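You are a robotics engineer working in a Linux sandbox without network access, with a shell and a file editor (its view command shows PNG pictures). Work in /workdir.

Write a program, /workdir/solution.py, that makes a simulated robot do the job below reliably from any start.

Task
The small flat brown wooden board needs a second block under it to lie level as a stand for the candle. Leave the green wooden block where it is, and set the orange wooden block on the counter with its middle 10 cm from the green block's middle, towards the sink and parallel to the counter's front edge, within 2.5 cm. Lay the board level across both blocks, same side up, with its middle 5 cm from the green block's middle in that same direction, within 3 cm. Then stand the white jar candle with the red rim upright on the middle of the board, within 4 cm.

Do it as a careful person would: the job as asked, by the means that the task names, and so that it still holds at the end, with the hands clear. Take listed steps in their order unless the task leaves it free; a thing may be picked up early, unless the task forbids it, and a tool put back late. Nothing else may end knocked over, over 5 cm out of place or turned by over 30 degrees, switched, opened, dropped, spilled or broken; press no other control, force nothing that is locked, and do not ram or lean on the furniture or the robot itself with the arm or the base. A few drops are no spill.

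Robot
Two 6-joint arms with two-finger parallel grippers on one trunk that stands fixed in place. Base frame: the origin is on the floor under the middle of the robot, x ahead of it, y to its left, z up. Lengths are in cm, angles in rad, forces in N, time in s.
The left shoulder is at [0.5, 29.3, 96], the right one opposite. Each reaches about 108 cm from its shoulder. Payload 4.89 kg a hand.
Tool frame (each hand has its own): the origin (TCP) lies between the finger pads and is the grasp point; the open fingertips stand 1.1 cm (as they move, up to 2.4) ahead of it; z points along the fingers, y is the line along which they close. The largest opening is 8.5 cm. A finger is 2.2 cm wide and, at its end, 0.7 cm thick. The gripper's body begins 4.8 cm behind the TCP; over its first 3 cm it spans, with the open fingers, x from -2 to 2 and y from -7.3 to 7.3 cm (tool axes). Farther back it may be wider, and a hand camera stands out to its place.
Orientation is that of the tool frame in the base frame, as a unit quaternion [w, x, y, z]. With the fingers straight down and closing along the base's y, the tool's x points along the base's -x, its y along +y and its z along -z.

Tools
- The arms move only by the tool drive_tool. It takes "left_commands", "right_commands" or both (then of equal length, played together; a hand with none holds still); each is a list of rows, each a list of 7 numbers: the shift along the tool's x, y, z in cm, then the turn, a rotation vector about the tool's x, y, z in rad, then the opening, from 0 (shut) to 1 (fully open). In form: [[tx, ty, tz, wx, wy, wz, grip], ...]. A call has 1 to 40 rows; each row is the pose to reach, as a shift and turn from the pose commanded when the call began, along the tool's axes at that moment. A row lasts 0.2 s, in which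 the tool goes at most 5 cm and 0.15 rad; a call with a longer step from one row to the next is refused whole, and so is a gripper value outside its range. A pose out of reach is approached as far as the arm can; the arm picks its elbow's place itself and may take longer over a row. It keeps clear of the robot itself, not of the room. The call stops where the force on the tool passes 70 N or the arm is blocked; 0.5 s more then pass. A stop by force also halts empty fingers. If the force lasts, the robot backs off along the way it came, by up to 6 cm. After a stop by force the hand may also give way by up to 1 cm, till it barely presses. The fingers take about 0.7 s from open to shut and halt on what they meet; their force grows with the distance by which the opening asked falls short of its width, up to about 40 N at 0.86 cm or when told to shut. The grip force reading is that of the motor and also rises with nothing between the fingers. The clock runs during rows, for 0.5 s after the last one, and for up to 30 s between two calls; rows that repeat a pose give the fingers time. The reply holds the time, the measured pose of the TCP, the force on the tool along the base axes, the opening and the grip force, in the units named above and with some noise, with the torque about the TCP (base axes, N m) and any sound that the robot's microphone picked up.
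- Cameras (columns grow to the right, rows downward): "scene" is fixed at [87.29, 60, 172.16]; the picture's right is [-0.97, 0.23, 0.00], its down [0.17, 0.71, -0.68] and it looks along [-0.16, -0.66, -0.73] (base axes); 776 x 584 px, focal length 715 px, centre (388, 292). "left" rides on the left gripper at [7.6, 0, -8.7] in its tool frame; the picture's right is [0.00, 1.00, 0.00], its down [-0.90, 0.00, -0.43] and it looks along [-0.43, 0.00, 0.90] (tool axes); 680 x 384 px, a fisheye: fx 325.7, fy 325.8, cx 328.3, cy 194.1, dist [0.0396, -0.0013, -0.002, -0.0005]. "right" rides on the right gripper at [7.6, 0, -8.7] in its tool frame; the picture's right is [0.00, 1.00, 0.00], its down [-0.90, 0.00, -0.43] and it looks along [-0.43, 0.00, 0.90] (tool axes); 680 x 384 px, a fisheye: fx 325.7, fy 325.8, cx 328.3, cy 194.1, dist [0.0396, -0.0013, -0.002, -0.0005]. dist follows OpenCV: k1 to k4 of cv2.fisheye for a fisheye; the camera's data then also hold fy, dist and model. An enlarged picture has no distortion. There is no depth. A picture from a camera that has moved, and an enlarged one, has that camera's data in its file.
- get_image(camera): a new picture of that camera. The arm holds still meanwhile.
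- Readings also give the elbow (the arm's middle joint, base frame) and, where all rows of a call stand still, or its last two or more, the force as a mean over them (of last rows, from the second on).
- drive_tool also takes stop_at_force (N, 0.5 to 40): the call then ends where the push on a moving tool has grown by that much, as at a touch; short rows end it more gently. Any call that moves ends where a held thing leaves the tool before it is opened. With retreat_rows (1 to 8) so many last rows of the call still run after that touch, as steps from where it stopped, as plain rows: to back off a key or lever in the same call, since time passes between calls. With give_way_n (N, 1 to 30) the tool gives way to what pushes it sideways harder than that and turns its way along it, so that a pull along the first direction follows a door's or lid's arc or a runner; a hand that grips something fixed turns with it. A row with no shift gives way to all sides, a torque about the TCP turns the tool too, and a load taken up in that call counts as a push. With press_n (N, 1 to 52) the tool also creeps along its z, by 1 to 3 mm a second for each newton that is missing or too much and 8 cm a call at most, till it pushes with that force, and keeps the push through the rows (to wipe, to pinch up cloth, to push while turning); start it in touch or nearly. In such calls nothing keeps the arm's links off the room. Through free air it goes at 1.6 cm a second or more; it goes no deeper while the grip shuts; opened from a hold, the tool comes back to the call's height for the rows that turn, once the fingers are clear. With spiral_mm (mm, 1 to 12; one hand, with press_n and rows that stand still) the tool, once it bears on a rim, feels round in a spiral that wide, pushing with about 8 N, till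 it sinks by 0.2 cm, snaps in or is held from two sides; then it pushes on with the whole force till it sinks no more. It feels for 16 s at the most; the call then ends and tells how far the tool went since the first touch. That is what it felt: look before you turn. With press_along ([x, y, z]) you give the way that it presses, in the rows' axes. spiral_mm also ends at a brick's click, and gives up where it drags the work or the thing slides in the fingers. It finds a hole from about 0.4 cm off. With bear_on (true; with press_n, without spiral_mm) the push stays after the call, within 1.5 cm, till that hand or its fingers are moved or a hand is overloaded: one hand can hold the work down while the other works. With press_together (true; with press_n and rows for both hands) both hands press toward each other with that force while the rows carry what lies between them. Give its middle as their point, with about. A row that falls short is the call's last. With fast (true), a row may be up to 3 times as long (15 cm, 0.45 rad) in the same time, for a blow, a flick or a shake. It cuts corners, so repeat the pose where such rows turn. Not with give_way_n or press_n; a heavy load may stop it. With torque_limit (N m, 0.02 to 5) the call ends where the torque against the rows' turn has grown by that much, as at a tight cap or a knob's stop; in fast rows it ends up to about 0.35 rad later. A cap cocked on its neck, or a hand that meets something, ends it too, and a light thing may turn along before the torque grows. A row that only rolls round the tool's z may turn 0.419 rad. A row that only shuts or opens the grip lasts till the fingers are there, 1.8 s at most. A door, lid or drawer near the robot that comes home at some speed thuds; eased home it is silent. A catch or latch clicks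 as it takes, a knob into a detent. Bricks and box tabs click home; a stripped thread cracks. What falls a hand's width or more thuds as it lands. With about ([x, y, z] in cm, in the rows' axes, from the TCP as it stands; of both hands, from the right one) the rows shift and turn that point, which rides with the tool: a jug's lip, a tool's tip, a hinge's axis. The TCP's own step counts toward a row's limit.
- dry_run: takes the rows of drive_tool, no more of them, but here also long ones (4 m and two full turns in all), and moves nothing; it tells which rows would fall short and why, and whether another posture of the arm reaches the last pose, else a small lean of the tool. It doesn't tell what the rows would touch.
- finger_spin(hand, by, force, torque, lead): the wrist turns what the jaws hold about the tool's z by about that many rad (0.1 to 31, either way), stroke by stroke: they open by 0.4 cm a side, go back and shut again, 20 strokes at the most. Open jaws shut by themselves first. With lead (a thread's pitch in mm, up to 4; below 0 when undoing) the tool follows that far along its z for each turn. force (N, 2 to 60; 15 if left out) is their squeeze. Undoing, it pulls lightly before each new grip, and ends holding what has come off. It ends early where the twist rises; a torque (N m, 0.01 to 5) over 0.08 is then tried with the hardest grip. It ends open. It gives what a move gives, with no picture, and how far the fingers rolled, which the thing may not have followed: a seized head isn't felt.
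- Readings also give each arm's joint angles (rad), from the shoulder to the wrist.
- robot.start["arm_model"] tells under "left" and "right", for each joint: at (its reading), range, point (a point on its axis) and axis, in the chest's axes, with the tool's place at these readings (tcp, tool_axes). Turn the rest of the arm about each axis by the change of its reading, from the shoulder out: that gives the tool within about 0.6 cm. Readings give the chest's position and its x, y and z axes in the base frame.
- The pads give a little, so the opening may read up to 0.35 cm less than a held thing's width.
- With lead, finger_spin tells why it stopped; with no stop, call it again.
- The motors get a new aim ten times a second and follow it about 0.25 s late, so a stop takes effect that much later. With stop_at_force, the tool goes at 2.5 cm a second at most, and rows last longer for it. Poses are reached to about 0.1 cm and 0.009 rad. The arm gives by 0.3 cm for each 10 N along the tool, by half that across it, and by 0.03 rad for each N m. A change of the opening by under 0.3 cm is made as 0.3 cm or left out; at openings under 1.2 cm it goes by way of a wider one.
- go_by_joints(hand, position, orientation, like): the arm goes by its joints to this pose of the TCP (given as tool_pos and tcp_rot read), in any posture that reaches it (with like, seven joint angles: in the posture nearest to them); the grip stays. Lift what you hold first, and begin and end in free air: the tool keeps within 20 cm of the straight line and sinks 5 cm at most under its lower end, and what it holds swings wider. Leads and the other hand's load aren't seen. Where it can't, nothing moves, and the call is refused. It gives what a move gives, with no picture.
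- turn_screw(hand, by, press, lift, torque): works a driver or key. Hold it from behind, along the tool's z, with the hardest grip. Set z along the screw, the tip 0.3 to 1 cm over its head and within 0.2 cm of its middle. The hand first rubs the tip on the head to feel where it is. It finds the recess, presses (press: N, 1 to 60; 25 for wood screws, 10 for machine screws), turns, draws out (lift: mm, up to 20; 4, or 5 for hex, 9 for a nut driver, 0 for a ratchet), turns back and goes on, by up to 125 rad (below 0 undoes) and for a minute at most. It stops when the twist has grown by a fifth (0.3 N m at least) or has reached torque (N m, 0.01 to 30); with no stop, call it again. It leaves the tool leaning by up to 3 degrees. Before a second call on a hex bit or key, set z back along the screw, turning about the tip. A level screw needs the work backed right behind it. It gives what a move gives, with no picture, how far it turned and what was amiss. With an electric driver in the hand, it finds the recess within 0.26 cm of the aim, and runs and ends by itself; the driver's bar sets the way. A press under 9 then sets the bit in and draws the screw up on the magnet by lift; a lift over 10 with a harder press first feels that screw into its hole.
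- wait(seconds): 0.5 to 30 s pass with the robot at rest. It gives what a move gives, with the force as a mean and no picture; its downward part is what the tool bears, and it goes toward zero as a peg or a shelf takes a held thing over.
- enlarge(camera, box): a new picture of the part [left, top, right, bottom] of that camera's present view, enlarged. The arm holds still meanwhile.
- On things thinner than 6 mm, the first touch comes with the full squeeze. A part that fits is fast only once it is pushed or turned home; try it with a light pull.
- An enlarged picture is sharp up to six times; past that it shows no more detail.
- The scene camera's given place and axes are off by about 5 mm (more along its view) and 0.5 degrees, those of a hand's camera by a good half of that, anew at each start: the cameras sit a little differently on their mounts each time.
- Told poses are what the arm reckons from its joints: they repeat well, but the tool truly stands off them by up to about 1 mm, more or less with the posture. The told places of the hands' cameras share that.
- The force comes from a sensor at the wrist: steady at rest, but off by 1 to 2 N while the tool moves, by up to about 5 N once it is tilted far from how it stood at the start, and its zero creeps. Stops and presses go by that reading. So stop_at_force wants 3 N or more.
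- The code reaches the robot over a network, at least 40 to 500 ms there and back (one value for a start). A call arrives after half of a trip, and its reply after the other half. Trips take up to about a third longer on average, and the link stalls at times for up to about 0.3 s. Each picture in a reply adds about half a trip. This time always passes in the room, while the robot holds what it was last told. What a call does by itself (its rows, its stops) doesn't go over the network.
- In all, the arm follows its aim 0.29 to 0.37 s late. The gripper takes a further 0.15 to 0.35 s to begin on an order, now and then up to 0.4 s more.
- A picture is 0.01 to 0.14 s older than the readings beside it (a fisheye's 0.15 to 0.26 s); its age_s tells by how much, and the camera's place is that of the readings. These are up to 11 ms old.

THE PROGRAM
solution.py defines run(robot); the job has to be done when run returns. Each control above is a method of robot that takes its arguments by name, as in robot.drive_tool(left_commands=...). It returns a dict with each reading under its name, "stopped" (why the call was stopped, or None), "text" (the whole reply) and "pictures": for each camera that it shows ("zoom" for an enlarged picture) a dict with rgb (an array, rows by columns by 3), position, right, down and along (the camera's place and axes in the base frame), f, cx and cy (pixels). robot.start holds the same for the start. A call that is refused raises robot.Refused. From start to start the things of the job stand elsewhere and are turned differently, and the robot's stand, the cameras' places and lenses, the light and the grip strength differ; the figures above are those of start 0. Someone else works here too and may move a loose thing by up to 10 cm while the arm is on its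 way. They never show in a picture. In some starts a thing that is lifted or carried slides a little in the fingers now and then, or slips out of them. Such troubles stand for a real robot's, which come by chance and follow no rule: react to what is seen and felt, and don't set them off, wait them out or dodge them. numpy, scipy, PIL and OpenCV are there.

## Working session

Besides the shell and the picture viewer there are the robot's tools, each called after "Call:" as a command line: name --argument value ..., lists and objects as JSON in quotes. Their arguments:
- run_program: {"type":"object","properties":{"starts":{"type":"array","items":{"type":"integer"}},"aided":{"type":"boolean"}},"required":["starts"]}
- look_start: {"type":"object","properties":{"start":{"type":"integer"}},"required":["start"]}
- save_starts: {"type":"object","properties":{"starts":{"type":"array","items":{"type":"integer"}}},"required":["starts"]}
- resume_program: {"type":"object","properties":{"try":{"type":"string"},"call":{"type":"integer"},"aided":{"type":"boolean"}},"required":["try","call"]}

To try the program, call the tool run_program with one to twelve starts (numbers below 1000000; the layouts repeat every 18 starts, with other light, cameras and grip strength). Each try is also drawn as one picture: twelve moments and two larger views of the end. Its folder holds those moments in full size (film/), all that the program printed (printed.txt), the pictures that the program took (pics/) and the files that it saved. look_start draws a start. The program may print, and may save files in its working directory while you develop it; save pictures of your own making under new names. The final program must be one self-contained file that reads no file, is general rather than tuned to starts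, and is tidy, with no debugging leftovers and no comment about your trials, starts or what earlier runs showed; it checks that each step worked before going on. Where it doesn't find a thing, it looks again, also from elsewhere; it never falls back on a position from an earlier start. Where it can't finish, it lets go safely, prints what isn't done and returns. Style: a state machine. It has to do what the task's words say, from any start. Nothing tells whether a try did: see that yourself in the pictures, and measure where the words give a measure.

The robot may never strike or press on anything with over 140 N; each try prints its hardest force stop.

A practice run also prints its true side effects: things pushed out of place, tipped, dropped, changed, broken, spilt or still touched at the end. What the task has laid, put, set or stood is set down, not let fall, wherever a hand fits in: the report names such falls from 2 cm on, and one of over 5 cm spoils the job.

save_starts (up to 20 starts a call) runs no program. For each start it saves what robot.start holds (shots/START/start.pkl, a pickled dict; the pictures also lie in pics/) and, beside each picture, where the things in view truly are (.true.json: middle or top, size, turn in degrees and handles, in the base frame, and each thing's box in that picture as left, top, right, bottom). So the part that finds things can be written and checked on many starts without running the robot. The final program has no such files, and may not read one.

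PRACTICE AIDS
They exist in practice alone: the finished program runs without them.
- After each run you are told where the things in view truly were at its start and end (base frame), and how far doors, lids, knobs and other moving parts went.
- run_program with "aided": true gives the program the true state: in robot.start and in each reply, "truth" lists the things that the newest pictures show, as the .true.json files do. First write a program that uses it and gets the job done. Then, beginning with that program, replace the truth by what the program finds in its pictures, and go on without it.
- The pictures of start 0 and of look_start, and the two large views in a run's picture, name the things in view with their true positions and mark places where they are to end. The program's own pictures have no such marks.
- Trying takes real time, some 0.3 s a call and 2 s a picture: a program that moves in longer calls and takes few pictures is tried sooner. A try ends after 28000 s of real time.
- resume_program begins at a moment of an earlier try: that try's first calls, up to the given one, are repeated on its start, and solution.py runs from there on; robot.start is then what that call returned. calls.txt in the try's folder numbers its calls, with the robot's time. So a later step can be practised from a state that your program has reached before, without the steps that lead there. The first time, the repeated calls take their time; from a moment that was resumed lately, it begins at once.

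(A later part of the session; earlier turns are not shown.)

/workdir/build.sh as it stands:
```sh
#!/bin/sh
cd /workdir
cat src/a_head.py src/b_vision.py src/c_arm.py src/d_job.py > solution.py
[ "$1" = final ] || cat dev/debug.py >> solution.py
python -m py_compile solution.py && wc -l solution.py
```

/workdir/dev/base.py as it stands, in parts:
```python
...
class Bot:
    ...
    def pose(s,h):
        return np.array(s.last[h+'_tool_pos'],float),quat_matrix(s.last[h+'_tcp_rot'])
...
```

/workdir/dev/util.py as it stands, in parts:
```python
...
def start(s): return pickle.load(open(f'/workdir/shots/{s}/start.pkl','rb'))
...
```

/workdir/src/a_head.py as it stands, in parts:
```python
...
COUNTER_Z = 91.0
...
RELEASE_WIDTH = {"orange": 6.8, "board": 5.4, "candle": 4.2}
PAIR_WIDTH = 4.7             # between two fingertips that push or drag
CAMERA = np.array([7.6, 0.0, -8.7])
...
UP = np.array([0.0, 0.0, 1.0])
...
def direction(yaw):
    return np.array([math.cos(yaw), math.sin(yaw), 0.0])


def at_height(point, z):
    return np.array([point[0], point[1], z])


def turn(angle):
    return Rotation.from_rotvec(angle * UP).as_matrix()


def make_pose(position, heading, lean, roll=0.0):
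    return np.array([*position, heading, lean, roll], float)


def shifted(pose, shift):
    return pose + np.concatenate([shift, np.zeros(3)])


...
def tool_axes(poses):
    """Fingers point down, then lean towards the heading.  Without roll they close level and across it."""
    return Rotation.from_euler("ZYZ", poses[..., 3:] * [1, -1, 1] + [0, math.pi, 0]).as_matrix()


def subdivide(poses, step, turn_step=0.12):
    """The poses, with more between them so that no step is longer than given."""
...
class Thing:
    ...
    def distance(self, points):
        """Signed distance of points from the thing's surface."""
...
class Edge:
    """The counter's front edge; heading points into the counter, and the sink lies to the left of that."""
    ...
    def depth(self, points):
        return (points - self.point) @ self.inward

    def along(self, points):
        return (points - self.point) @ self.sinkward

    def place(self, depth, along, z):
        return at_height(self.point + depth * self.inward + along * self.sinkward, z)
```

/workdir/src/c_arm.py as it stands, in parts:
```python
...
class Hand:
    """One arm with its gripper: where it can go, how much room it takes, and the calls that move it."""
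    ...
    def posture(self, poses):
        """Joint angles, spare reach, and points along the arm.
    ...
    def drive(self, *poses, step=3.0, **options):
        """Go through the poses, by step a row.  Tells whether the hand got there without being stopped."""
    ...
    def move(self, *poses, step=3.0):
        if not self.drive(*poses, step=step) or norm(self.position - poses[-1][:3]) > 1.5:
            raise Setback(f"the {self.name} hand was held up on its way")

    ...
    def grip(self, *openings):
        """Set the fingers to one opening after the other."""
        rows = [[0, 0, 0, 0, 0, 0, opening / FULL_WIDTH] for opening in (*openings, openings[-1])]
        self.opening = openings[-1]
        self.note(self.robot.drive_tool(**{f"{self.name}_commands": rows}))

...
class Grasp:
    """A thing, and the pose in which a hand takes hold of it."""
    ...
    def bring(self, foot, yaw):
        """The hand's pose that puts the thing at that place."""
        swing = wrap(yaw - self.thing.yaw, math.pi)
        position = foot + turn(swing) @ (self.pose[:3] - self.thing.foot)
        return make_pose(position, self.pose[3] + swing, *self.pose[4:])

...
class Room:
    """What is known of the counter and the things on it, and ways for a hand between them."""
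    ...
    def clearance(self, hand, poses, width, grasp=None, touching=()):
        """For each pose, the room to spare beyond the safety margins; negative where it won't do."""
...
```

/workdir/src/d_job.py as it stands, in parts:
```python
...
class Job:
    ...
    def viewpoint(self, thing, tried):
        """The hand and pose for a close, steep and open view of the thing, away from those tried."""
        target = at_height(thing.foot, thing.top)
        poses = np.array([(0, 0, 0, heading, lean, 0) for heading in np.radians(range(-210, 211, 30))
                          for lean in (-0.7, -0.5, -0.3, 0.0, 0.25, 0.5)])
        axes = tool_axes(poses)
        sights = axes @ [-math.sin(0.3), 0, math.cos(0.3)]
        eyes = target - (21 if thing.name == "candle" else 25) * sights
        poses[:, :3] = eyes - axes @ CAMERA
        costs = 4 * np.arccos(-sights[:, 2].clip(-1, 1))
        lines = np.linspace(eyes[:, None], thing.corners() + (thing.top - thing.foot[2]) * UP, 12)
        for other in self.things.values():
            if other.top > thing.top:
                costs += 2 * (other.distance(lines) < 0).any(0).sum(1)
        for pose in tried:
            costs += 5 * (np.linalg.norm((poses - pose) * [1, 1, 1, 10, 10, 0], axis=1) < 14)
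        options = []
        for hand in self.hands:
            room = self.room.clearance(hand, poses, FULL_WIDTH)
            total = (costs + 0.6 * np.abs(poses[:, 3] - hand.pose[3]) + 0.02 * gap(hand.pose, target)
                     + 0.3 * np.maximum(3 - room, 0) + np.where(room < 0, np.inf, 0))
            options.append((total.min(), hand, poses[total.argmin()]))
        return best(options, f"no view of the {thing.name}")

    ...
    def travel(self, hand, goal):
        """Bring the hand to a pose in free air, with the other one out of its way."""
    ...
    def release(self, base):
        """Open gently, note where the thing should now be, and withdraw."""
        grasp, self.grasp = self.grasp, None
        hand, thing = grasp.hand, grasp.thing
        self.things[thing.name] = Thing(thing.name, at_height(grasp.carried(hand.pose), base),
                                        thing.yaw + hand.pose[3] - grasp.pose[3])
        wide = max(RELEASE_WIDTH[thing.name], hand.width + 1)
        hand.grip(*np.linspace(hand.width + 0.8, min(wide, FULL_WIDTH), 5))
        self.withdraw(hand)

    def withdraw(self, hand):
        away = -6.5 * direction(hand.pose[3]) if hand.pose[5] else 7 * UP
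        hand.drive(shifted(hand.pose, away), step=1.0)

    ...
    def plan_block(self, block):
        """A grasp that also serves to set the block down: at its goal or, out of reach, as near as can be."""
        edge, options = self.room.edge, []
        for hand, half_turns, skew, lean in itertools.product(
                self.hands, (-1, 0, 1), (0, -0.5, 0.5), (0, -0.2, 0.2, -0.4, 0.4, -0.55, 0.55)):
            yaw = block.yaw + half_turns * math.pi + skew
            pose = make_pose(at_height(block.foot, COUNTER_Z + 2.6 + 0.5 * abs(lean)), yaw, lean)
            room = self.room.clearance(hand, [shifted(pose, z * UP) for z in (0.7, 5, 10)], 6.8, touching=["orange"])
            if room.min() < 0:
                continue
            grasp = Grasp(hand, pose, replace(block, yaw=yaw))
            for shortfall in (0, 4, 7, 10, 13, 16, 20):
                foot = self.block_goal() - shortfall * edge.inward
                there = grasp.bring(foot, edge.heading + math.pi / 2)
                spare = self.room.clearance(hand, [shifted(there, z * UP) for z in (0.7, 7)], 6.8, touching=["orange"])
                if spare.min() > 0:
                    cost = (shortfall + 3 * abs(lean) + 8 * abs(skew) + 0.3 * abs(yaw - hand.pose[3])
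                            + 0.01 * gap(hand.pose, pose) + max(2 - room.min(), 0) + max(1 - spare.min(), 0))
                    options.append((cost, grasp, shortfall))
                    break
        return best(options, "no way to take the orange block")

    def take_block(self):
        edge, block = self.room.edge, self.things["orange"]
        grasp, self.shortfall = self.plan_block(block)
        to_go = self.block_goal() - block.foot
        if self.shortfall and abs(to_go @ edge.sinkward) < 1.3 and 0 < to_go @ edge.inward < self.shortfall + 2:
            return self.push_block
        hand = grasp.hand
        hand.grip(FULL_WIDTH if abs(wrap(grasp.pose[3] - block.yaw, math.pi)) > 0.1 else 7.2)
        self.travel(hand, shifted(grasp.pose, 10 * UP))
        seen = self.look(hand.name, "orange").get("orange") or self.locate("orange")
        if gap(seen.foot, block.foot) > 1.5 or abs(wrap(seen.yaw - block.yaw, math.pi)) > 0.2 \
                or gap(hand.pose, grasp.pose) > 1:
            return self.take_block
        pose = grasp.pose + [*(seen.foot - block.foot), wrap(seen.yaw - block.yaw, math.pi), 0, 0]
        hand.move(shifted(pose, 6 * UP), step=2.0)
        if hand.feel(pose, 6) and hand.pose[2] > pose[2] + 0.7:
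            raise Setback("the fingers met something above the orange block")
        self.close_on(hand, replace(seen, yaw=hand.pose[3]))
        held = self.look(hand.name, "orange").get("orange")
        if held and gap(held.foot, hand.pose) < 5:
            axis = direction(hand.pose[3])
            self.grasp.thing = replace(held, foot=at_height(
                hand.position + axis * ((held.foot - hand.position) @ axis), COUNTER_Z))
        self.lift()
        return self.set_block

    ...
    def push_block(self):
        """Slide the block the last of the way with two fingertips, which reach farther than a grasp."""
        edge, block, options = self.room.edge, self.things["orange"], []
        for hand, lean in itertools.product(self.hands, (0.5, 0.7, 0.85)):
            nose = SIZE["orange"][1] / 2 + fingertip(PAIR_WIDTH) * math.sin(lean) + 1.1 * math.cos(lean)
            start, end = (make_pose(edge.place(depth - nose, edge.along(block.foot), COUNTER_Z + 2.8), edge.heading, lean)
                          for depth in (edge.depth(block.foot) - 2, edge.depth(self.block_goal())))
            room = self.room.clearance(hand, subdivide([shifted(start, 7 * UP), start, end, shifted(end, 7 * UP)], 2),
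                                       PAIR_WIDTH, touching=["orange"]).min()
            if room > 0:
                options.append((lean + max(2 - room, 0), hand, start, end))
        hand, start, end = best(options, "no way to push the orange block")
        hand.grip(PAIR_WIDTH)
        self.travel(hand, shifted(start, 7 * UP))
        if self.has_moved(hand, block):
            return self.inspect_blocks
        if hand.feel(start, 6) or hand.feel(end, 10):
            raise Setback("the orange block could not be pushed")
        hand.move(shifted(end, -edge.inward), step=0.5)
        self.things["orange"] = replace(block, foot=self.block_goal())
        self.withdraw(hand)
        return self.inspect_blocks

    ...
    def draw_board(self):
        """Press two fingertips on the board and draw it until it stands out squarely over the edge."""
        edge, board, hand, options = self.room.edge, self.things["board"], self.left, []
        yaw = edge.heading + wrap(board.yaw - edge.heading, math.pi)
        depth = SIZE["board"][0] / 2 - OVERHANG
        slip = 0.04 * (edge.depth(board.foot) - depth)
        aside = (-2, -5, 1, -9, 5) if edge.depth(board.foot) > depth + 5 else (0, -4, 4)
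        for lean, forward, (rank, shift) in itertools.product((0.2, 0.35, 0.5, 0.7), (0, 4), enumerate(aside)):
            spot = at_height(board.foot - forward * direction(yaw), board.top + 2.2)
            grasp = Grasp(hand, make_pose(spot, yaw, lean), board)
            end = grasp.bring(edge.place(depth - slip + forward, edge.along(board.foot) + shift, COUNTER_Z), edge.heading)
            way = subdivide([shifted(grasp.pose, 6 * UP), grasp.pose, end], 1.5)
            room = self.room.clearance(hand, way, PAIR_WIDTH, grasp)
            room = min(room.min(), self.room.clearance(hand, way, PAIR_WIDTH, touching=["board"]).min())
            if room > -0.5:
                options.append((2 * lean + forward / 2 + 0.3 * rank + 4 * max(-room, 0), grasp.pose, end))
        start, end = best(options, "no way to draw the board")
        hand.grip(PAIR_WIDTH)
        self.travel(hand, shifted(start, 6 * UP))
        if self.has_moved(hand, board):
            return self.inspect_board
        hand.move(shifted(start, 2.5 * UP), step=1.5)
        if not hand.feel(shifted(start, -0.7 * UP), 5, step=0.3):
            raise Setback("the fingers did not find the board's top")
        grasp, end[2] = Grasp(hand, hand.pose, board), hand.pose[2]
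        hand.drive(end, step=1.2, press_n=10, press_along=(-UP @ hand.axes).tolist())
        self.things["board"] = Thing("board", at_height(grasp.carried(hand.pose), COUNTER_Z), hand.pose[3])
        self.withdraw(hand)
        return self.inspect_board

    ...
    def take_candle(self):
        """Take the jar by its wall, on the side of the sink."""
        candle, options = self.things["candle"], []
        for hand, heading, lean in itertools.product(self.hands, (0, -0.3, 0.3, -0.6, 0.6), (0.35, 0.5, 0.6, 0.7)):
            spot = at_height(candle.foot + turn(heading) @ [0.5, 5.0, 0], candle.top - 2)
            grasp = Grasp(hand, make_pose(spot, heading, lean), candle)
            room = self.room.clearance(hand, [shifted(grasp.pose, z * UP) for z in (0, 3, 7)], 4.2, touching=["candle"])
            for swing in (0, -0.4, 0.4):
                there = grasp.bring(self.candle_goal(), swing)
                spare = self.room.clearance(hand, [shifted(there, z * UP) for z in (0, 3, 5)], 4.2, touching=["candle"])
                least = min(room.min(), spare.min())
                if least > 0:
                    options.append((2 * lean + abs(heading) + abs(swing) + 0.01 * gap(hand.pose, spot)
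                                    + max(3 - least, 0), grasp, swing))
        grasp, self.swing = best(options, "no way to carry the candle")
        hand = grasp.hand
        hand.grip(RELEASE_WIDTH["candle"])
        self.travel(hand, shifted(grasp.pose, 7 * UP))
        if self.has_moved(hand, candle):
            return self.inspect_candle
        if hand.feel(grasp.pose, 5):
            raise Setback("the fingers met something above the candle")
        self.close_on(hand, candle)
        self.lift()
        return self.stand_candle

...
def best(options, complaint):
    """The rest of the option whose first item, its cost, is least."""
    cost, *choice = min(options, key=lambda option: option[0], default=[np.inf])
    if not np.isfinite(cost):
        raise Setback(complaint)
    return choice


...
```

```bash
cd /workdir && python - <<'E'
s=open('src/a_head.py').read()
s=s.replace('''PAIR_WIDTH''','''HOVER = {"orange": 5.0, "board": 5.0, "candle": 6.0}
PAIR_WIDTH''')
open('src/a_head.py','w').write(s)
s=open('src/d_job.py').read()
s=s.replace('''        poses = np.array([(0, 0, 0, heading, lean, 0) for heading in np.radians(range(-210, 211, 30))
                          for lean in (-0.7, -0.5, -0.3, 0.0, 0.25, 0.5)])
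        axes = tool_axes(poses)
        sights = axes @ [-math.sin(0.3), 0, math.cos(0.3)]
        eyes = target - (21 if thing.name == "candle" else 25) * sights
        poses[:, :3] = eyes - axes @ CAMERA
        costs = 4 * np.arccos(-sights[:, 2].clip(-1, 1))
''','''        heading, lean, distance = np.array(list(itertools.product(
            np.radians(range(-210, 211, 30)), (-0.9, -0.7, -0.5, -0.3, 0.0, 0.25, 0.5), (17, 24, 32)))).T
        poses = np.column_stack([np.zeros((len(lean), 3)), heading, lean, 0 * lean])
        axes = tool_axes(poses)
        sights = axes @ [-math.sin(0.3), 0, math.cos(0.3)]
        eyes = target - distance[:, None] * sights
        poses[:, :3] = eyes - axes @ CAMERA
        costs = 4 * np.abs(lean + 0.3) + np.abs(distance - 24) / 5
''')
s=s.replace('''        self.withdraw(hand)

    def withdraw(self, hand):
        away = -6.5 * direction(hand.pose[3]) if hand.pose[5] else 7 * UP
''','''        self.withdraw(hand, HOVER[thing.name])

    def withdraw(self, hand, rise=5.0):
        away = -6.5 * direction(hand.pose[3]) if hand.pose[5] else rise * UP
''')
s=s.replace("for z in (0.7, 5, 10)], 6.8","for z in (0.7, 5)], 7.2").replace("for z in (0.7, 7)], 6.8","for z in (0.7, 5)], 6.8")
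s=s.replace('''        self.travel(hand, shifted(grasp.pose, 10 * UP))''','''        self.travel(hand, shifted(grasp.pose, 5 * UP))''')
s=s.replace("hand.move(shifted(pose, 6 * UP), step=2.0)","hand.move(shifted(pose, 4.5 * UP), step=1.0)")
s=s.replace("shifted(start, 7 * UP)","shifted(start, 5 * UP)").replace("shifted(end, 7 * UP)","shifted(end, 5 * UP)")
s=s.replace("for z in (0, 3, 7)], 4.2","for z in (0, 3, 6)], 4.2").replace("for z in (0, 3, 5)], 4.2","for z in (0, 3, 6)], 4.2").replace("shifted(grasp.pose, 7 * UP)","shifted(grasp.pose, 6 * UP)")
open('src/d_job.py','w').write(s)
E
cd dev && timeout 550 python fake.py 0 17 | uniq
```

```text
0 The job is done.
    orange [-0.1 10.2  0. ] board [-0.1  5.6  4. ] candle [0.2 5.6 5.3] T 151 cpu 1 15  
1 The job is done.
    orange [-0.   9.9  0. ] board [0.1 5.  4. ] candle [-0.2  5.2  5.3] T 135 cpu 1 15  
2 take_candle: no way to carry the candle
take_candle: no way to carry the candle
Not done: stand the candle.
    orange [ 0.2 10.   0. ] board [-0.3  5.3  4. ] candle [-10.3 -13.    0. ] T 182 cpu 2 41 push 
3 The job is done.
    orange [ 0.3 10.   0. ] board [0.1 4.7 4. ] candle [0.2 4.9 5.3] T 150 cpu 1 17  
4 The job is done.
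    orange [-0.1 10.1  0. ] board [-0.2  4.8  4. ] candle [0.1 4.9 5.3] T 157 cpu 1 17  
5 The job is done.
    orange [-0.2 10.2  0. ] board [-0.2  5.3  4. ] candle [-0.2  5.5  5.3] T 141 cpu 1 15  
6 The job is done.
    orange [ 0.4 10.2  0. ] board [-0.3  5.2  4. ] candle [0.  5.2 5.3] T 155 cpu 1 17  
7 The job is done.
    orange [-0.1 10.2  0. ] board [-0.6  5.2  4. ] candle [0.2 5.  5.3] T 136 cpu 1 15  
8 The job is done.
    orange [-0.3 10.1  0. ] board [-0.3  4.7  4. ] candle [0.  4.8 5.3] T 133 cpu 1 15  
9 The job is done.
    orange [-0.1  9.8  0. ] board [-0.1  5.1  4. ] candle [0.1 5.2 5.3] T 158 cpu 1 17  
10 The job is done.
    orange [ 0.4 10.1  0. ] board [-0.2  5.   4. ] candle [0.1 4.7 5.3] T 150 cpu 1 15  
11 The job is done.
    orange [-0.2  9.9  0. ] board [-0.6  4.9  4. ] candle [-0.1  4.7  5.3] T 136 cpu 1 15  
12 The job is done.
    orange [0.3 9.8 0. ] board [0.2 4.9 4. ] candle [0.1 5.2 5.3] T 136 cpu 1 15  
13 The job is done.
    orange [-0. 10.  0.] board [-0.2  4.6  4. ] candle [0.2 4.4 5.3] T 145 cpu 1 15  
14 The job is done.
    orange [-0.1  9.9  0. ] board [-0.3  4.7  4. ] candle [-0.1  4.8  5.3] T 143 cpu 1 15  
15 The job is done.
    orange [ 0.4 10.1  0. ] board [0.1 5.3 4. ] candle [0.4 4.9 5.3] T 143 cpu 1 15  
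16 The job is done.
    orange [ 0.2 10.2  0. ] board [-0.2  5.5  4. ] candle [-0.1  5.3  5.3] T 131 cpu 1 15  
17 The job is done.
    orange [-0.2  9.5  0. ] board [-0.6  4.9  4. ] candle [0.1 4.6 5.3] T 152 cpu 1 15  
```

```bash
cd /workdir && python - <<'E'
s=open('src/d_job.py').read()
s=s.replace('''        """Take the jar by its wall, on the side of the sink."""''','''        """Take the jar by its wall, by preference on the side of the sink."""''')
s=s.replace('''        for hand, heading, lean in itertools.product(self.hands, (0, -0.3, 0.3, -0.6, 0.6), (0.35, 0.5, 0.6, 0.7)):
            spot = at_height(candle.foot + turn(heading) @ [0.5, 5.0, 0], candle.top - 2)''','''        for hand, side, heading, lean in itertools.product(
                self.hands, (1, -1), (0, -0.3, 0.3, -0.6, 0.6), (0.35, 0.5, 0.6, 0.7)):
            spot = at_height(candle.foot + turn(heading) @ [0.5, 5.0 * side, 0], candle.top - 2)''')
s=s.replace('''                                    + max(3 - least, 0), grasp, swing))''','''                                    + max(3 - least, 0) - side, grasp, swing))''')
open('src/d_job.py','w').write(s)
E
cd dev && timeout 550 python fake.py 2 2 | uniq; grep -A6 "STATE take_candle" /tmp/log.txt | cut -c1-250; timeout 550 python fake.py 18 71 p | uniq | awk '/job is done/{getline; n++; next} {print} END{print n, "done"}'; cd ..; ./build.sh
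```

```text
2 take_candle: no way to carry the candle
take_candle: no way to carry the candle
Not done: stand the candle.
    orange [ 0.2 10.   0. ] board [-0.3  5.3  4. ] candle [-10.3 -13.    0. ] T 182 cpu 4 41 push 
STATE take_candle | green [99.89, -10.31, 91.0] yaw -90 seen 1.00; orange [100.04, -0.41, 91.0] yaw 89 seen 1.00; board [99.86, -5.2, 95.0] yaw -0 seen 1.00; candle [89.72, -23.41, 91.0] yaw 0 seen 1.00 | edge ([64.5, 0.0, 91.0], np.float64(0.0))
STATE recover | green [99.89, -10.31, 91.0] yaw -90 seen 1.00; orange [100.04, -0.41, 91.0] yaw 89 seen 1.00; board [99.86, -5.2, 95.0] yaw -0 seen 1.00; candle [89.72, -23.41, 91.0] yaw 0 seen 1.00 | edge ([64.5, 0.0, 91.0], np.float64(0.0))
STATE inspect_board | green [99.89, -10.31, 91.0] yaw -90 seen 1.00; orange [100.04, -0.41, 91.0] yaw 89 seen 1.00; board [99.86, -5.2, 95.0] yaw -0 seen 1.00; candle [89.72, -23.41, 91.0] yaw 0 seen 1.00 | edge ([64.5, 0.0, 91.0], np.float64(0.0))
   route left [95.1, 3.1, 106.9, 2.1, -0.7, -0.0] (0.0s)
73 t 142.5 drive left 8  p [95.08, 3.08, 106.86] F 0 M 0 w 8.5 gf 0 
74 t 143.4 drive left 2  p [95.08, 3.08, 106.86] F 0 M 0 w 8.5 gf 0 
75 t 143.4 image left eye [95.2, 2.9, 118.4]
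--
STATE take_candle | green [99.89, -10.31, 91.0] yaw -90 seen 1.00; orange [100.04, -0.41, 91.0] yaw 89 seen 1.00; board [99.6, -4.89, 95.0] yaw -0 seen 1.00; candle [89.5, -23.54, 91.0] yaw 0 seen 1.00 | edge ([64.5, 0.0, 91.0], np.float64(0.0))
STATE recover | green [99.89, -10.31, 91.0] yaw -90 seen 1.00; orange [100.04, -0.41, 91.0] yaw 89 seen 1.00; board [99.6, -4.89, 95.0] yaw -0 seen 1.00; candle [89.5, -23.54, 91.0] yaw 0 seen 1.00 | edge ([64.5, 0.0, 91.0], np.float64(0.0))
STATE inspect_board | green [99.89, -10.31, 91.0] yaw -90 seen 1.00; orange [100.04, -0.41, 91.0] yaw 89 seen 1.00; board [99.6, -4.89, 95.0] yaw -0 seen 1.00; candle [89.5, -23.54, 91.0] yaw 0 seen 1.00 | edge ([64.5, 0.0, 91.0], np.float64(0.0))
   route left [94.8, 3.4, 106.9, 2.1, -0.7, -0.0] (0.0s)
79 t 148.5 drive left 8  p [94.83, 3.38, 106.86] F 0 M 0 w 8.5 gf 0 
80 t 149.4 drive left 2  p [94.83, 3.38, 106.86] F 0 M 0 w 8.5 gf 0 
81 t 149.4 image left eye [94.9, 3.2, 118.4]
--
STATE take_candle | green [99.89, -10.31, 91.0] yaw -90 seen 1.00; orange [100.04, -0.41, 91.0] yaw 89 seen 1.00; board [99.87, -4.92, 95.0] yaw -0 seen 1.00; candle [89.41, -23.42, 91.0] yaw 0 seen 1.00 | edge ([64.5, 0.0, 91.0], np.float64(0.0))
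STATE recover | green [99.89, -10.31, 91.0] yaw -90 seen 1.00; orange [100.04, -0.41, 91.0] yaw 89 seen 1.00; board [99.87, -4.92, 95.0] yaw -0 seen 1.00; candle [89.41, -23.42, 91.0] yaw 0 seen 1.00 | edge ([64.5, 0.0, 91.0], np.float64(0.0))
STATE inspect_board | green [99.89, -10.31, 91.0] yaw -90 seen 1.00; orange [100.04, -0.41, 91.0] yaw 89 seen 1.00; board [99.87, -4.92, 95.0] yaw -0 seen 1.00; candle [89.41, -23.42, 91.0] yaw 0 seen 1.00 | edge ([64.5, 0.0, 91.0], np.float64(0.0))
   route left [95.1, 3.4, 106.9, 2.1, -0.7, -0.0] (0.0s)
85 t 154.5 drive left 8  p [95.09, 3.35, 106.86] F 0 M 0 w 8.5 gf 0 
86 t 155.4 drive left 2  p [95.09, 3.35, 106.86] F 0 M 0 w 8.5 gf 0 
87 t 155.4 image left eye [95.2, 3.2, 118.4]
--
STATE take_candle | green [99.89, -10.31, 91.0] yaw -90 seen 1.00; orange [100.04, -0.41, 91.0] yaw 89 seen 1.00; board [99.5, -4.78, 95.0] yaw -1 seen 1.00; candle [89.61, -23.28, 91.0] yaw 0 seen 1.00 | edge ([64.5, 0.0, 91.0], np.float64(0.0))
STATE recover | green [99.89, -10.31, 91.0] yaw -90 seen 1.00; orange [100.04, -0.41, 91.0] yaw 89 seen 1.00; board [99.5, -4.78, 95.0] yaw -1 seen 1.00; candle [89.61, -23.28, 91.0] yaw 0 seen 1.00 | edge ([64.5, 0.0, 91.0], np.float64(0.0))
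STATE inspect_board | green [99.89, -10.31, 91.0] yaw -90 seen 1.00; orange [100.04, -0.41, 91.0] yaw 89 seen 1.00; board [99.5, -4.78, 95.0] yaw -1 seen 1.00; candle [89.61, -23.28, 91.0] yaw 0 seen 1.00 | edge ([64.5, 0.0, 91.0], np.float64(0.0))
   route left [94.7, 3.5, 106.9, 2.1, -0.7, -0.0] (0.0s)
91 t 160.5 drive left 8  p [94.73, 3.5, 106.86] F 0 M 0 w 8.5 gf 0 
92 t 161.4 drive left 2  p [94.73, 3.5, 106.86] F 0 M 0 w 8.5 gf 0 
93 t 161.4 image left eye [94.8, 3.3, 118.4]
--
STATE take_candle | green [99.89, -10.31, 91.0] yaw -90 seen 1.00; orange [100.04, -0.41, 91.0] yaw 89 seen 1.00; board [99.76, -5.0, 95.0] yaw -1 seen 1.00; candle [89.67, -23.25, 91.0] yaw 0 seen 1.00 | edge ([64.5, 0.0, 91.0], np.float64(0.0))
STATE recover | green [99.89, -10.31, 91.0] yaw -90 seen 1.00; orange [100.04, -0.41, 91.0] yaw 89 seen 1.00; board [99.76, -5.0, 95.0] yaw -1 seen 1.00; candle [89.67, -23.25, 91.0] yaw 0 seen 1.00 | edge ([64.5, 0.0, 91.0], np.float64(0.0))
STATE inspect_board | green [99.89, -10.31, 91.0] yaw -90 seen 1.00; orange [100.04, -0.41, 91.0] yaw 89 seen 1.00; board [99.76, -5.0, 95.0] yaw -1 seen 1.00; candle [89.67, -23.25, 91.0] yaw 0 seen 1.00 | edge ([64.5, 0.0, 91.0], np.float64(0.0))
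   route left [95.0, 3.3, 106.9, 2.1, -0.7, -0.0] (0.0s)
97 t 166.5 drive left 8  p [94.99, 3.28, 106.86] F 0 M 0 w 8.5 gf 0 
98 t 167.4 drive left 2  p [94.99, 3.28, 106.86] F 0 M 0 w 8.5 gf 0 
99 t 167.4 image left eye [95.1, 3.1, 118.4]
--
STATE take_candle | green [99.89, -10.31, 91.0] yaw -90 seen 1.00; orange [100.04, -0.41, 91.0] yaw 89 seen 1.00; board [99.36, -5.33, 95.0] yaw -1 seen 1.00; candle [89.76, -23.25, 91.0] yaw 0 seen 1.00 | edge ([64.5, 0.0, 91.0], np.float64(0.0))
STATE recover | green [99.89, -10.31, 91.0] yaw -90 seen 1.00; orange [100.04, -0.41, 91.0] yaw 89 seen 1.00; board [99.36, -5.33, 95.0] yaw -1 seen 1.00; candle [89.76, -23.25, 91.0] yaw 0 seen 1.00 | edge ([64.5, 0.0, 91.0], np.float64(0.0))
STATE inspect_board | green [99.89, -10.31, 91.0] yaw -90 seen 1.00; orange [100.04, -0.41, 91.0] yaw 89 seen 1.00; board [99.36, -5.33, 95.0] yaw -1 seen 1.00; candle [89.76, -23.25, 91.0] yaw 0 seen 1.00 | edge ([64.5, 0.0, 91.0], np.float64(0.0))
   route left [94.6, 2.9, 106.9, 2.1, -0.7, -0.0] (0.0s)
103 t 172.5 drive left 8  p [94.58, 2.95, 106.86] F 0 M 0 w 8.5 gf 0 
104 t 173.4 drive left 2  p [94.58, 2.95, 106.86] F 0 M 0 w 8.5 gf 0 
105 t 173.4 image left eye [94.7, 2.8, 118.4]
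--
STATE take_candle | green [99.89, -10.31, 91.0] yaw -90 seen 1.00; orange [100.04, -0.41, 91.0] yaw 89 seen 1.00; board [99.84, -4.88, 95.0] yaw 1 seen 1.00; candle [89.65, -23.1, 91.0] yaw 0 seen 1.00 | edge ([64.5, 0.0, 91.0], np.float64(0.0))
STATE recover | green [99.89, -10.31, 91.0] yaw -90 seen 1.00; orange [100.04, -0.41, 91.0] yaw 89 seen 1.00; board [99.84, -4.88, 95.0] yaw 1 seen 1.00; candle [89.65, -23.1, 91.0] yaw 0 seen 1.00 | edge ([64.5, 0.0, 91.0], np.float64(0.0))
   route left [40.0, 42.0, 120.0, 0.0, 0.0, 0.0] (0.0s)
109 t 181.9 drive left 25  p [40.0, 42.0, 120.0] F 0 M 0 w 8.5 gf 0 
END 181.9 109 survey inspect_blocks take_block set_block inspect_blocks take_block push_block inspect_blocks inspect_board draw_board inspect_board take_board lay_board inspect_board inspect_candle take_candle recover inspect_board inspect_candle tak
20 take_candle: no way to carry the candle
take_candle: no way to carry the candle
Not done: stand the candle.
    orange [ 0.2 10.   0. ] board [-0.3  4.8  4. ] candle [-12.1  -8.1   0. ] T 183 cpu 3 40 push [('candle', [2.0, 2.0]), ('orange', [-12.0, -17.0]), ('board', [-9.0, 40.0])]
25 draw_board: no way to draw the board
draw_board: no way to draw the board
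Not done: lay the board, stand the candle.
    orange [-0.  10.1  0. ] board [11.7 17.1  0. ] candle [ -1.1 -38.6   0. ] T 114 cpu 2 39  [('orange', [-14.0, -13.0]), ('board', [2.0, 29.0])]
38 take_candle: no way to carry the candle
take_candle: no way to carry the candle
Not done: stand the candle.
    orange [ 0.1 10.2  0. ] board [-0.1  5.1  4. ] candle [-10.3 -13.    0. ] T 184 cpu 4 40 push [('orange', [-9.0, -8.0]), ('board', [-12.0, 38.0])]
48 take_block: no way to take the orange block
take_block: no way to take the orange block
Not done: set the orange block, lay the board, stand the candle.
    orange [-5.4 -2.2  0. ] board [ 7.5 45.2  0. ] candle [ -2.2 -23.4   0. ] T 33 cpu 1 27  [('orange', [-12.0, -2.0]), ('candle', [-9.0, -23.0])]
56 take_candle: no way to carry the candle
take_candle: no way to carry the candle
Not done: stand the candle.
    orange [0.2 9.8 0. ] board [-0.2  5.   4. ] candle [-10.3 -13.    0. ] T 206 cpu 4 42 push [('board', [-11.0, 40.0])]
49 done
1137 solution.py
```

```bash
cd /workdir/dev && cat > t2.py <<'E'
exec(''.join(open(f'/workdir/src/{n}.py').read() for n in ('a_head','b_vision','c_arm','d_job')))
from util import *
class R: start=start(2)
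np.set_printoptions(precision=1,suppress=True)
room=Room(); room.edge=Edge(np.array([64.5,0,91]),0.); H=Hand(R,'right')
for side in (1,-1):
  for heading in (0,0.3,0.6,0.9):
    for lean in (0.6,0.7,0.8,0.9):
        spot=at_height(np.array([100,-5.3,0])+turn(heading)@[0.5,5*side,0],106.8); P=np.array([shifted(make_pose(spot,heading,lean),z*UP) for z in (0,3,6)])
        c=room.clearance(H,P,4.2)
        if c.min()>-5: print(side,heading,lean,'spare',H.posture(P)[1],'clear',c)
E
python t2.py
```

```text
1 0 0.9 spare [ 1.  -1.2 -3.7] clear [ 1.  -1.2 -3.7]
1 0.3 0.8 spare [5.6 3.1 0.3] clear [5.6 3.1 0.3]
1 0.3 0.9 spare [9.1 7.6 5. ] clear [7.8 5.7 3.3]
1 0.6 0.7 spare [ 4.8  2.  -1.1] clear [ 3.7  1.9 -1.1]
1 0.6 0.8 spare [9.2 7.4 4.5] clear [5.7 3.6 2.1]
1 0.6 0.9 spare [11.4 10.3  8.9] clear [7.5 5.3 3.3]
1 0.9 0.7 spare [ 4.8  1.9 -1.3] clear [ 1.5  0.9 -1.3]
1 0.9 0.8 spare [9.1 7.1 4.1] clear [3.3 2.4 0.6]
1 0.9 0.9 spare [11.2 10.   8.5] clear [5.1 3.9 2. ]
-1 0 0.7 spare [ 4.7  1.9 -1.1] clear [ 3.5  1.3 -1.1]
-1 0 0.8 spare [9.  7.  4.1] clear [5.4 3.2 1.6]
-1 0 0.9 spare [11.   9.9  8.5] clear [7.3 5.1 3. ]
-1 0.3 0.7 spare [ 3.   0.3 -3.1] clear [ 1.6 -0.1 -3.1]
-1 0.3 0.8 spare [8.2 5.6 2.8] clear [ 3.9  1.7 -0.2]
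-1 0.3 0.9 spare [10.5  9.4  7.7] clear [6.  3.6 1.5]
-1 0.6 0.8 spare [ 2.4 -0.1 -3.1] clear [ 0.6 -0.6 -3.1]
-1 0.6 0.9 spare [6.7 4.4 1.9] clear [ 2.9  1.4 -0.8]
```

```bash
cd /workdir && python - <<'E'
s=open('src/d_job.py').read()
s=s.replace('''        """Take the jar by its wall, by preference on the side of the sink."""''','''        """Take the jar by its wall, on the side of the sink and as deep as the gripper's body allows."""''')
s=s.replace('''        for hand, side, heading, lean in itertools.product(
                self.hands, (1, -1), (0, -0.3, 0.3, -0.6, 0.6), (0.35, 0.5, 0.6, 0.7)):
            spot = at_height(candle.foot + turn(heading) @ [0.5, 5.0 * side, 0], candle.top - 2)''','''        for hand, heading, lean in itertools.product(self.hands, (0, -0.3, 0.3, -0.6, 0.6), (0.35, 0.5, 0.65, 0.8)):
            bite = min(2.0, 4.8 * math.cos(lean) - 2 * math.sin(lean) - 0.5)
            spot = at_height(candle.foot + turn(heading) @ [0.5, 5.0, 0], candle.top - bite)''')
s=s.replace('''                                    + max(3 - least, 0) - side, grasp, swing))''','''                                    + max(3 - least, 0), grasp, swing))''')
a=s.index("        for lean, forward, (rank, shift) in"); b=s.index("        hand.grip(PAIR_WIDTH)\n        self.travel(hand, shifted(start, 6")
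s=s[:a]+'''        for lean, forward, (rank, shift), sidestep in itertools.product(
                (0.2, 0.35, 0.5, 0.7), (0, 4), enumerate(aside), (False, True)):
            spot = at_height(board.foot - forward * direction(yaw), board.top + 2.2)
            grasp = Grasp(hand, make_pose(spot, yaw, lean), board)
            depths = [edge.depth(board.foot)] * sidestep + [depth - slip + forward]
            way = [grasp.pose] + [grasp.bring(edge.place(d, edge.along(board.foot) + shift, COUNTER_Z), edge.heading)
                                  for d in depths]
            room = self.room.clearance(hand, subdivide([shifted(way[0], 6 * UP), *way], 1.5), PAIR_WIDTH, grasp).min()
            if room > -0.5:
                options.append((2 * lean + forward / 2 + 0.3 * rank + sidestep + 4 * max(-room, 0), *way))
        start, *way = best(options, "no way to draw the board")
'''+s[b:]
s=s.replace('''        grasp, end[2] = Grasp(hand, hand.pose, board), hand.pose[2]
        hand.drive(end, step=1.2, press_n=10, press_along=(-UP @ hand.axes).tolist())''','''        grasp, way = Grasp(hand, hand.pose, board), [shifted(pose, (hand.pose[2] - pose[2]) * UP) for pose in way]
        hand.drive(*way, step=1.2, press_n=10, press_along=(-UP @ hand.axes).tolist())''')
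open('src/d_job.py','w').write(s)
E
cd dev; timeout 550 python fake.py 0 17 | uniq | awk '/job is done/{getline; n++; next} {print} END{print n, "done"}'; python fake.py 25 25 p;  cd ..; ./build.sh
```

```text
18 done
25 The job is done.
    orange [-0.  10.1  0. ] board [-0.3  4.9  4. ] candle [0.  4.8 5.3] T 160 cpu 2 20  [('orange', [-14.0, -13.0]), ('board', [2.0, 29.0]), ('candle', [-7.0, -21.0])]
1138 solution.py
```

Call:
run_program --starts '[0,7]' --aided true

```text
start 0: the program ran to its end; ended at 279 s after 143 calls; force stops 0; side effects: none; picture: runs/008_start0/film.png
truly, at the start (base frame, cm): building brick middle [74.5, -25.5, 93.0], turned -90.0 degrees; toaster counter top [91.0, -20.0, 91.0], turned -90.0 degrees; butter dish lid middle [90.9, 13.9, 91.6], turned 0.0 degrees; jar candle middle [89.7, -44.7, 97.2], turned -102.0 degrees
truly, at the end (base frame, cm): building brick middle [88.9, -3.5, 93.0], turned -91.0 degrees; toaster counter top [91.0, -20.0, 91.0], turned -90.0 degrees; butter dish lid middle [77.8, 12.5, 91.6], turned 0.0 degrees; jar candle middle [89.7, -44.7, 97.2], turned -102.0 degrees
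truly, parts that move: toaster browning dial turns from 0 (shut) to 250 (open) degrees: 100 at the start, 100 to 100 on the way, 100 at the end; toaster lever slides from 0 (shut) to 76 (open) mm: -0 at the start, -0 to -0 on the way, -0 at the end; utensil drawer slides from 0 (shut) to 450 (open) mm: 0 at the start, 0 to 0 on the way, 0 at the end; cutlery drawer slides from 0 (shut) to 450 (open) mm: 0 at the start, 0 to 0 on the way, 0 at the end; toaster cancel button slides from 0 (shut) to 2 (open) mm: -0 at the start, -0 to -0 on the way, -0 at the end; sink tap turns from 0 (shut) to 70 (open) degrees: 0 at the start, 0 to 0 on the way, 0 at the end
Not done: lay the board, stand the candle.

start 7: the program ran to its end; ended at 254 s after 130 calls; force stops 0; side effects: none; picture: runs/008_start7/film.png
truly, at the start (base frame, cm): building brick middle [71.0, -24.1, 93.0], turned -90.0 degrees; toaster counter top [81.0, -15.0, 91.0], turned -90.0 degrees; butter dish lid middle [83.4, 20.1, 91.6], turned 0.0 degrees; jar candle middle [69.7, -41.6, 97.2], turned 161.0 degrees; building brick middle [70.8, -3.0, 93.0], turned -90.0 degrees
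truly, at the end (base frame, cm): building brick middle [70.7, 6.9, 93.0], turned -91.0 degrees; toaster counter top [81.0, -15.0, 91.0], turned -90.0 degrees; butter dish lid middle [70.5, 1.7, 95.6], turned -1.0 degrees; jar candle middle [71.5, 1.9, 102.5], turned 168.0 degrees
truly, parts that move: toaster browning dial turns from 0 (shut) to 250 (open) degrees: 100 at the start, 100 to 100 on the way, 100 at the end; toaster lever slides from 0 (shut) to 76 (open) mm: -0 at the start, -0 to -0 on the way, -0 at the end; cutlery drawer slides from 0 (shut) to 450 (open) mm: 0 at the start, 0 to 0 on the way, 0 at the end; utensil drawer slides from 0 (shut) to 450 (open) mm: 0 at the start, 0 to 0 on the way, 0 at the end; toaster cancel button slides from 0 (shut) to 2 (open) mm: -0 at the start, -0 to -0 on the way, -0 at the end; sink tap turns from 0 (shut) to 70 (open) degrees: 0 at the start, 0 to 0 on the way, 0 at the end
The job is done.
```

```bash
cd /workdir && cat > dev/lg.sh <<'E'
#!/bin/sh
# lg.sh folder [from [to]] : compact log
sed -n "${2:-1},${3:-\$}p" /workdir/runs/$1/log.txt | sed -e 's/ | green.*//; s/np.float64//; s/ M \[[^]]*\]//; s/building brick/brick/; s/butter dish lid/board/; s/jar candle/candle/; s/, / /g' | awk '/^      TRUE/{printf " |%s", substr($0,11); next} {printf "\n%s", $0}' | cut -c1-260
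E
chmod +x dev/lg.sh; dev/lg.sh 008_start0 | head -90; tail -1 runs/008_start0/log.txt;  tail -1 runs/008_start7/log.txt
```

```text
STATE survey |  | edge None
1 t 0 image scene eye [87.3 60.0 172.2]  | brick [74.5 -25.5 93.0] yaw -90.0 tilt 0  | board [90.9 13.9 91.6] yaw 0.0 tilt 0  | candle [89.7 -44.7 97.2] yaw -102.0 tilt 0
   look ('scene' 'green' 'orange' 'board' 'candle') -> green [88.44 -12.73 91.0] yaw 88 seen 1.00; orange [74.35 -24.95 91.0] yaw -89 seen 1.00; board [90.52 14.22 91.0] yaw 0 seen 1.00; candle [89.72 -44.64 91.0] yaw 0 seen 0.92 (0.5s)
   route left [69.2 22.0 122.0 0.0 0.3 0.0] (0.0s)
2 t 3.7 drive left 10  p [69.12 22.07 122.06] F [-1.1 -0.3 -0.1] w 8.51 gf 0.1 
3 t 3.7 image left eye [59.1 22.1 128.0]  | brick [74.5 -25.5 93.0] yaw -90.0 tilt 0  | board [90.9 13.9 91.6] yaw 0.0 tilt 0  | candle [89.7 -44.7 97.2] yaw -102.0 tilt 0
   route right [69.3 -22.0 122.0 0.0 0.3 0.0] (0.0s)
4 t 6.5 drive right 8  p [69.31 -21.95 121.96] F [0.9 -0.1 0.6] w 8.51 gf 0.0 
5 t 6.5 image right eye [59.5 -22.0 128.0]  | brick [74.5 -25.5 93.0] yaw -90.0 tilt 0  | board [90.9 13.9 91.6] yaw 0.0 tilt 0  | candle [89.7 -44.7 97.2] yaw -102.0 tilt 0  | brick [88.7 -13.3 93.0] yaw -90.0 tilt 0
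STATE inspect_blocks
   route left [40.0 42.0 120.0 0.0 0.0 0.0] (0.0s)
6 t 11.1 drive left 12  p [39.92 41.78 119.96] F [-0.1 -0.7 1.0] w 8.51 gf 0.0 
   route right [85.9 -17.6 108.4 -2.1 -0.3 -0.0] (0.0s)
7 t 16.7 drive right 24  p [85.88 -17.58 108.51] F [0.0 1.1 0.4] w 8.51 gf 0.0 
8 t 17.9 drive right 2  p [85.87 -17.58 108.52] F [-0.3 0.9 0.5] w 8.51 gf 0.0 
9 t 17.9 image right eye [88.2 -13.5 119.0]  | brick [74.5 -25.5 93.0] yaw -90.0 tilt 0  | board [90.9 13.9 91.6] yaw 0.0 tilt 0  | candle [89.7 -44.7 97.2] yaw -102.0 tilt 0  | brick [88.7 -13.3 93.0] yaw -90.0 tilt 0
   look ('right' 'green') -> green [88.92 -13.07 91.0] yaw -90 seen 1.00 (0.2s)
STATE take_block
10 t 20.1 drive right 2  p [85.87 -17.58 108.52] F [0.0 0.9 0.4] w 7.2 gf 0.0 
   route right [74.2 -25.3 98.8 -1.6 -0.4 0.0] (0.0s)
11 t 22.3 drive right 7  p [74.23 -25.35 98.82] F [0.6 1.0 0.3] w 7.25 gf 0.0 
12 t 22.3 image right eye [74.2 -21.6 109.7]  | brick [74.5 -25.5 93.0] yaw -90.0 tilt 0  | board [90.9 13.9 91.6] yaw 0.0 tilt 0  | candle [89.7 -44.7 97.2] yaw -102.0 tilt 0  | brick [88.7 -13.3 93.0] yaw -90.0 tilt 0
   look ('right' 'orange') -> orange [74.67 -25.09 91.0] yaw -90 seen 1.00 (0.2s)
13 t 24.1 drive right 2  p [74.63 -25.06 98.29] F [0.0 0.6 -0.3] w 7.25 gf 0.0 
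14 t 26.9 drive right 10 {'stop_at_force': 6} p [74.64 -25.08 93.84] F [0.5 0.9 0.4] w 7.2 gf 0.1 
15 t 29.6 drive right 2  p [74.64 -25.08 93.85] F [0.6 0.7 0.4] w 4.0 gf 39.3 
16 t 29.6 image right eye [74.6 -21.4 104.7]  | brick [74.6 -25.5 93.0] yaw -90.0 tilt 0  | board [90.9 13.9 91.6] yaw 0.0 tilt 0  | candle [89.7 -44.7 97.2] yaw -102.0 tilt 0  | brick [88.7 -13.3 93.0] yaw -90.0 tilt 0
   look ('right' 'orange') -> orange [74.82 -25.11 91.0] yaw -90 seen 0.84 (0.2s)
17 t 31.6 drive right 3  p [74.59 -25.16 95.28] F [0.0 0.1 -1.2] w 4.0 gf 39.8 
STATE set_block
   route right [81.0 -1.2 95.3 -1.6 -0.4 0.0] [88.9 -1.2 95.3 -1.6 -0.4 0.0] [88.9 -3.0 95.3 -1.6 -0.4 0.0] (0.2s)
18 t 36.4 drive right 19  p [88.94 -2.96 95.33] F [0.8 0.2 -0.2] w 4.0 gf 39.8 
19 t 38.8 drive right 8 {'stop_at_force': 5} p [88.95 -3.01 93.84] F [0.6 0.4 0.6] w 4.0 gf 39.8 STOP stopped in row 8 (right hand): the force on the tool changed by as much as was asked; the commanded pose now lies on the row's line as far along as the tool g
20 t 42.0 drive right 6  p [88.95 -3.01 93.84] F [0.8 0.0 0.4] w 6.8 gf 0.1 
21 t 44.1 drive right 6  p [88.96 -3.01 98.82] F [0.2 0.4 -0.3] w 6.8 gf 0.1 
STATE inspect_blocks
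   route right [86.6 -17.1 108.4 -2.1 -0.3 -0.0] (0.0s)
22 t 46.3 drive right 7  p [86.54 -17.14 108.49] F [-0.1 0.8 -0.1] w 6.8 gf 0.0 
23 t 47.9 drive right 2  p [86.54 -17.13 108.49] F [0.1 0.9 0.1] w 8.48 gf 0.1 
24 t 47.9 image right eye [88.9 -13.0 118.9]  | brick [88.9 -3.5 93.0] yaw -91.0 tilt 0  | board [90.9 13.9 91.6] yaw 0.0 tilt 0  | candle [89.7 -44.7 97.2] yaw -102.0 tilt 0  | brick [88.7 -13.3 93.0] yaw -90.0 tilt 0
   look ('right' 'green') -> green [88.92 -13.02 91.0] yaw -90 seen 1.00 (0.2s)
   route right [86.6 -7.1 108.4 -2.1 -0.3 -0.0] (0.0s)
25 t 50.1 drive right 4  p [86.68 -7.05 108.35] F [0.5 0.5 0.5] w 8.48 gf 0.0 
26 t 51.4 drive right 2  p [86.68 -7.08 108.37] F [0.5 0.1 0.5] w 8.48 gf 0.0 
27 t 51.4 image right eye [89.1 -3.0 118.8]  | brick [88.9 -3.5 93.0] yaw -91.0 tilt 0  | board [90.9 13.9 91.6] yaw 0.0 tilt 0  | candle [89.7 -44.7 97.2] yaw -102.0 tilt 0  | brick [88.7 -13.3 93.0] yaw -90.0 tilt 0
   look ('right' 'orange') -> orange [89.3 -3.24 91.0] yaw 89 seen 0.98 (0.3s)
STATE inspect_board
   route right [86.9 7.4 104.5 -2.1 -0.5 -0.0] (0.0s)
28 t 53.9 drive right 6  p [86.82 7.41 104.53] F [0.7 1.1 0.6] w 8.48 gf 0.0 
29 t 55.2 drive right 2  p [86.83 7.37 104.54] F [1.1 1.1 0.4] w 8.48 gf 0.0 
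30 t 55.2 image right eye [88.2 9.6 115.7]  | brick [88.9 -3.5 93.0] yaw -91.0 tilt 0  | board [90.9 13.9 91.6] yaw 0.0 tilt 0  | candle [89.7 -44.7 97.2] yaw -102.0 tilt 0  | brick [88.7 -13.3 93.0] yaw -90.0 tilt 0
   look ('right' 'board') -> board [91.1 14.07 91.0] yaw 0 seen 1.00 (0.3s)
STATE draw_board
31 t 57.7 drive left 2  p [39.94 41.8 119.96] F [0.4 -1.0 -0.3] w 4.73 gf 0.0 
   route right [40.0 -42.0 120.0 0.0 0.0 0.0] (0.0s)
32 t 63.1 drive right 23  p [39.89 -41.89 119.81] F [0.7 -0.7 0.6] w 8.48 gf 0.1 
   route left [91.1 14.1 100.5 0.0 0.2 0.0] (0.0s)
33 t 67.7 drive left 19  p [91.13 14.0 100.45] F [-0.2 0.5 0.4] w 4.73 gf 0.0 
34 t 67.7 image left eye [81.8 14.0 107.4]  | brick [88.9 -3.5 93.0] yaw -91.0 tilt 0  | board [90.9 13.9 91.6] yaw 0.0 tilt 0  | candle [89.7 -44.7 97.2] yaw -102.0 tilt 0  | brick [88.7 -13.3 93.0] yaw -90.0 tilt 0
   look ('left' 'board') -> board [90.75 13.81 91.0] yaw -0 seen 0.99 (0.5s)
35 t 70.0 drive left 4  p [91.06 14.15 97.0] F [0.8 -1.3 0.1] w 4.73 gf 0.1 
36 t 72.8 drive left 12 {'stop_at_force': 5} p [91.11 14.08 94.63] F [0.9 0.0 1.4] w 4.73 gf 0.2 STOP stopped in row 10 (left hand): the force on the tool changed by as much as was asked; the commanded pose now lies on the row's line as far along as the tool g
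37 t 77.0 drive left 17 {'press_n': 10} p [72.53 12.11 94.62] F [7.0 0.4 11.4] w 4.76 gf 1.5 
38 t 79.1 drive left 6  p [72.34 12.1 99.09] F [0.0 0.3 0.1] w 4.73 gf 0.0 
STATE inspect_board
   route left [76.6 14.4 105.7 0.5 -0.3 -0.0] (0.0s)
39 t 81.9 drive left 10  p [76.61 14.5 105.7] F [0.8 0.1 0.1] w 4.73 gf 0.0 
40 t 83.8 drive left 2  p [76.61 14.5 105.69] F [1.1 0.1 -0.2] w 8.51 gf 0.1 
41 t 83.8 image left eye [72.4 12.2 116.2]  | brick [88.9 -3.5 93.0] yaw -91.0 tilt 0  | board [77.8 12.5 91.6] yaw 0.0 tilt 0  | candle [89.7 -44.7 97.2] yaw -102.0 tilt 0  | brick [88.7 -13.3 93.0] yaw -90.0 tilt 0
   look ('left' 'board') -> board [77.59 12.41 91.0] yaw -0 seen 0.95 (0.6s)
   route left [79.9 16.5 105.7 1.0 -0.3 -0.0] (0.0s)
42 t 86.6 drive left 6  p [79.94 16.45 105.8] F [0.4 0.3 -0.3] w 8.51 gf 0.1 
43 t 87.8 drive left 2  p [79.93 16.45 105.8] F [0.7 0.4 -0.3] w 8.51 gf 0.1 
44 t 87.8 image left eye [77.5 12.3 116.3]  | brick [88.9 -3.5 93.0] yaw -91.0 tilt 0  | board [77.8 12.5 91.6] yaw 0.0 tilt 0  | candle [89.7 -44.7 97.2] yaw -102.0 tilt 0  | brick [88.7 -13.3 93.0] yaw -90.0 tilt 0
   look ('left' 'board') -> board [77.66 12.43 91.0] yaw -0 seen 0.93 (0.5s)
STATE draw_board
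45 t 90.4 drive left 2  p [79.93 16.45 105.8] F [0.7 0.4 -0.2] w 4.73 gf 0.1 
   route left [77.7 12.4 100.5 -0.0 0.2 0.0] (0.0s)
46 t 94.1 drive left 14  p [77.65 12.43 100.46] F [1.0 -0.2 0.7] w 4.73 gf 0.1 
47 t 94.1 image left eye [68.3 12.5 107.4]  | brick [88.9 -3.5 93.0] yaw -91.0 tilt 0  | board [77.8 12.5 91.6] yaw 0.0 tilt 0  | candle [89.7 -44.7 97.2] yaw -102.0 tilt 0  | brick [88.7 -13.3 93.0] yaw -90.0 tilt 0
   look ('left' 'board') -> board [77.56 12.43 91.0] yaw -1 seen 0.99 (0.7s)
48 t 96.6 drive left 4  p [77.65 12.43 97.01] F [0.4 -0.5 0.7] w 4.73 gf 0.0 
49 t 99.5 drive left 12 {'stop_at_force': 5} p [77.67 12.43 94.62] F [-0.1 0.0 1.9] w 4.73 gf 0.1 STOP stopped in row 11 (left hand): the force on the tool changed by as much as was asked; the commanded pose now lies on the row's line as far along as the tool 
50 t 101.3 drive left 5 {'press_n': 10} p [73.08 12.45 94.62] F [6.0 -1.0 10.2] w 4.76 gf 0.8 
51 t 103.4 drive left 6  p [72.91 12.4 99.06] F [-0.6 -0.5 0.0] w 4.73 gf 0.0 
STATE inspect_board
   route left [77.1 14.8 105.7 0.5 -0.3 -0.0] (0.0s)
52 t 106.2 drive left 10  p [77.1 14.78 105.8] F [0.6 -0.4 -0.3] w 4.73 gf 0.1 
53 t 108.1 drive left 2  p [77.1 14.78 105.8] F [0.7 -0.6 -0.1] w 8.51 gf 0.1 
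END 279.0 143 survey inspect_blocks take_block set_block inspect_blocks inspect_board draw_board inspect_board draw_board inspect_board draw_board inspect_board draw_board inspect_board draw_board inspect_board draw_board inspect_board draw_board inspect_board draw_board inspect_board draw_board
END 254.1 130 survey inspect_blocks take_block set_block inspect_blocks inspect_board draw_board inspect_board draw_board inspect_board draw_board inspect_board draw_board inspect_board draw_board inspect_board draw_board inspect_board take_board lay_board inspect_board inspect_candle take_candle stand_candle inspect_candle
```

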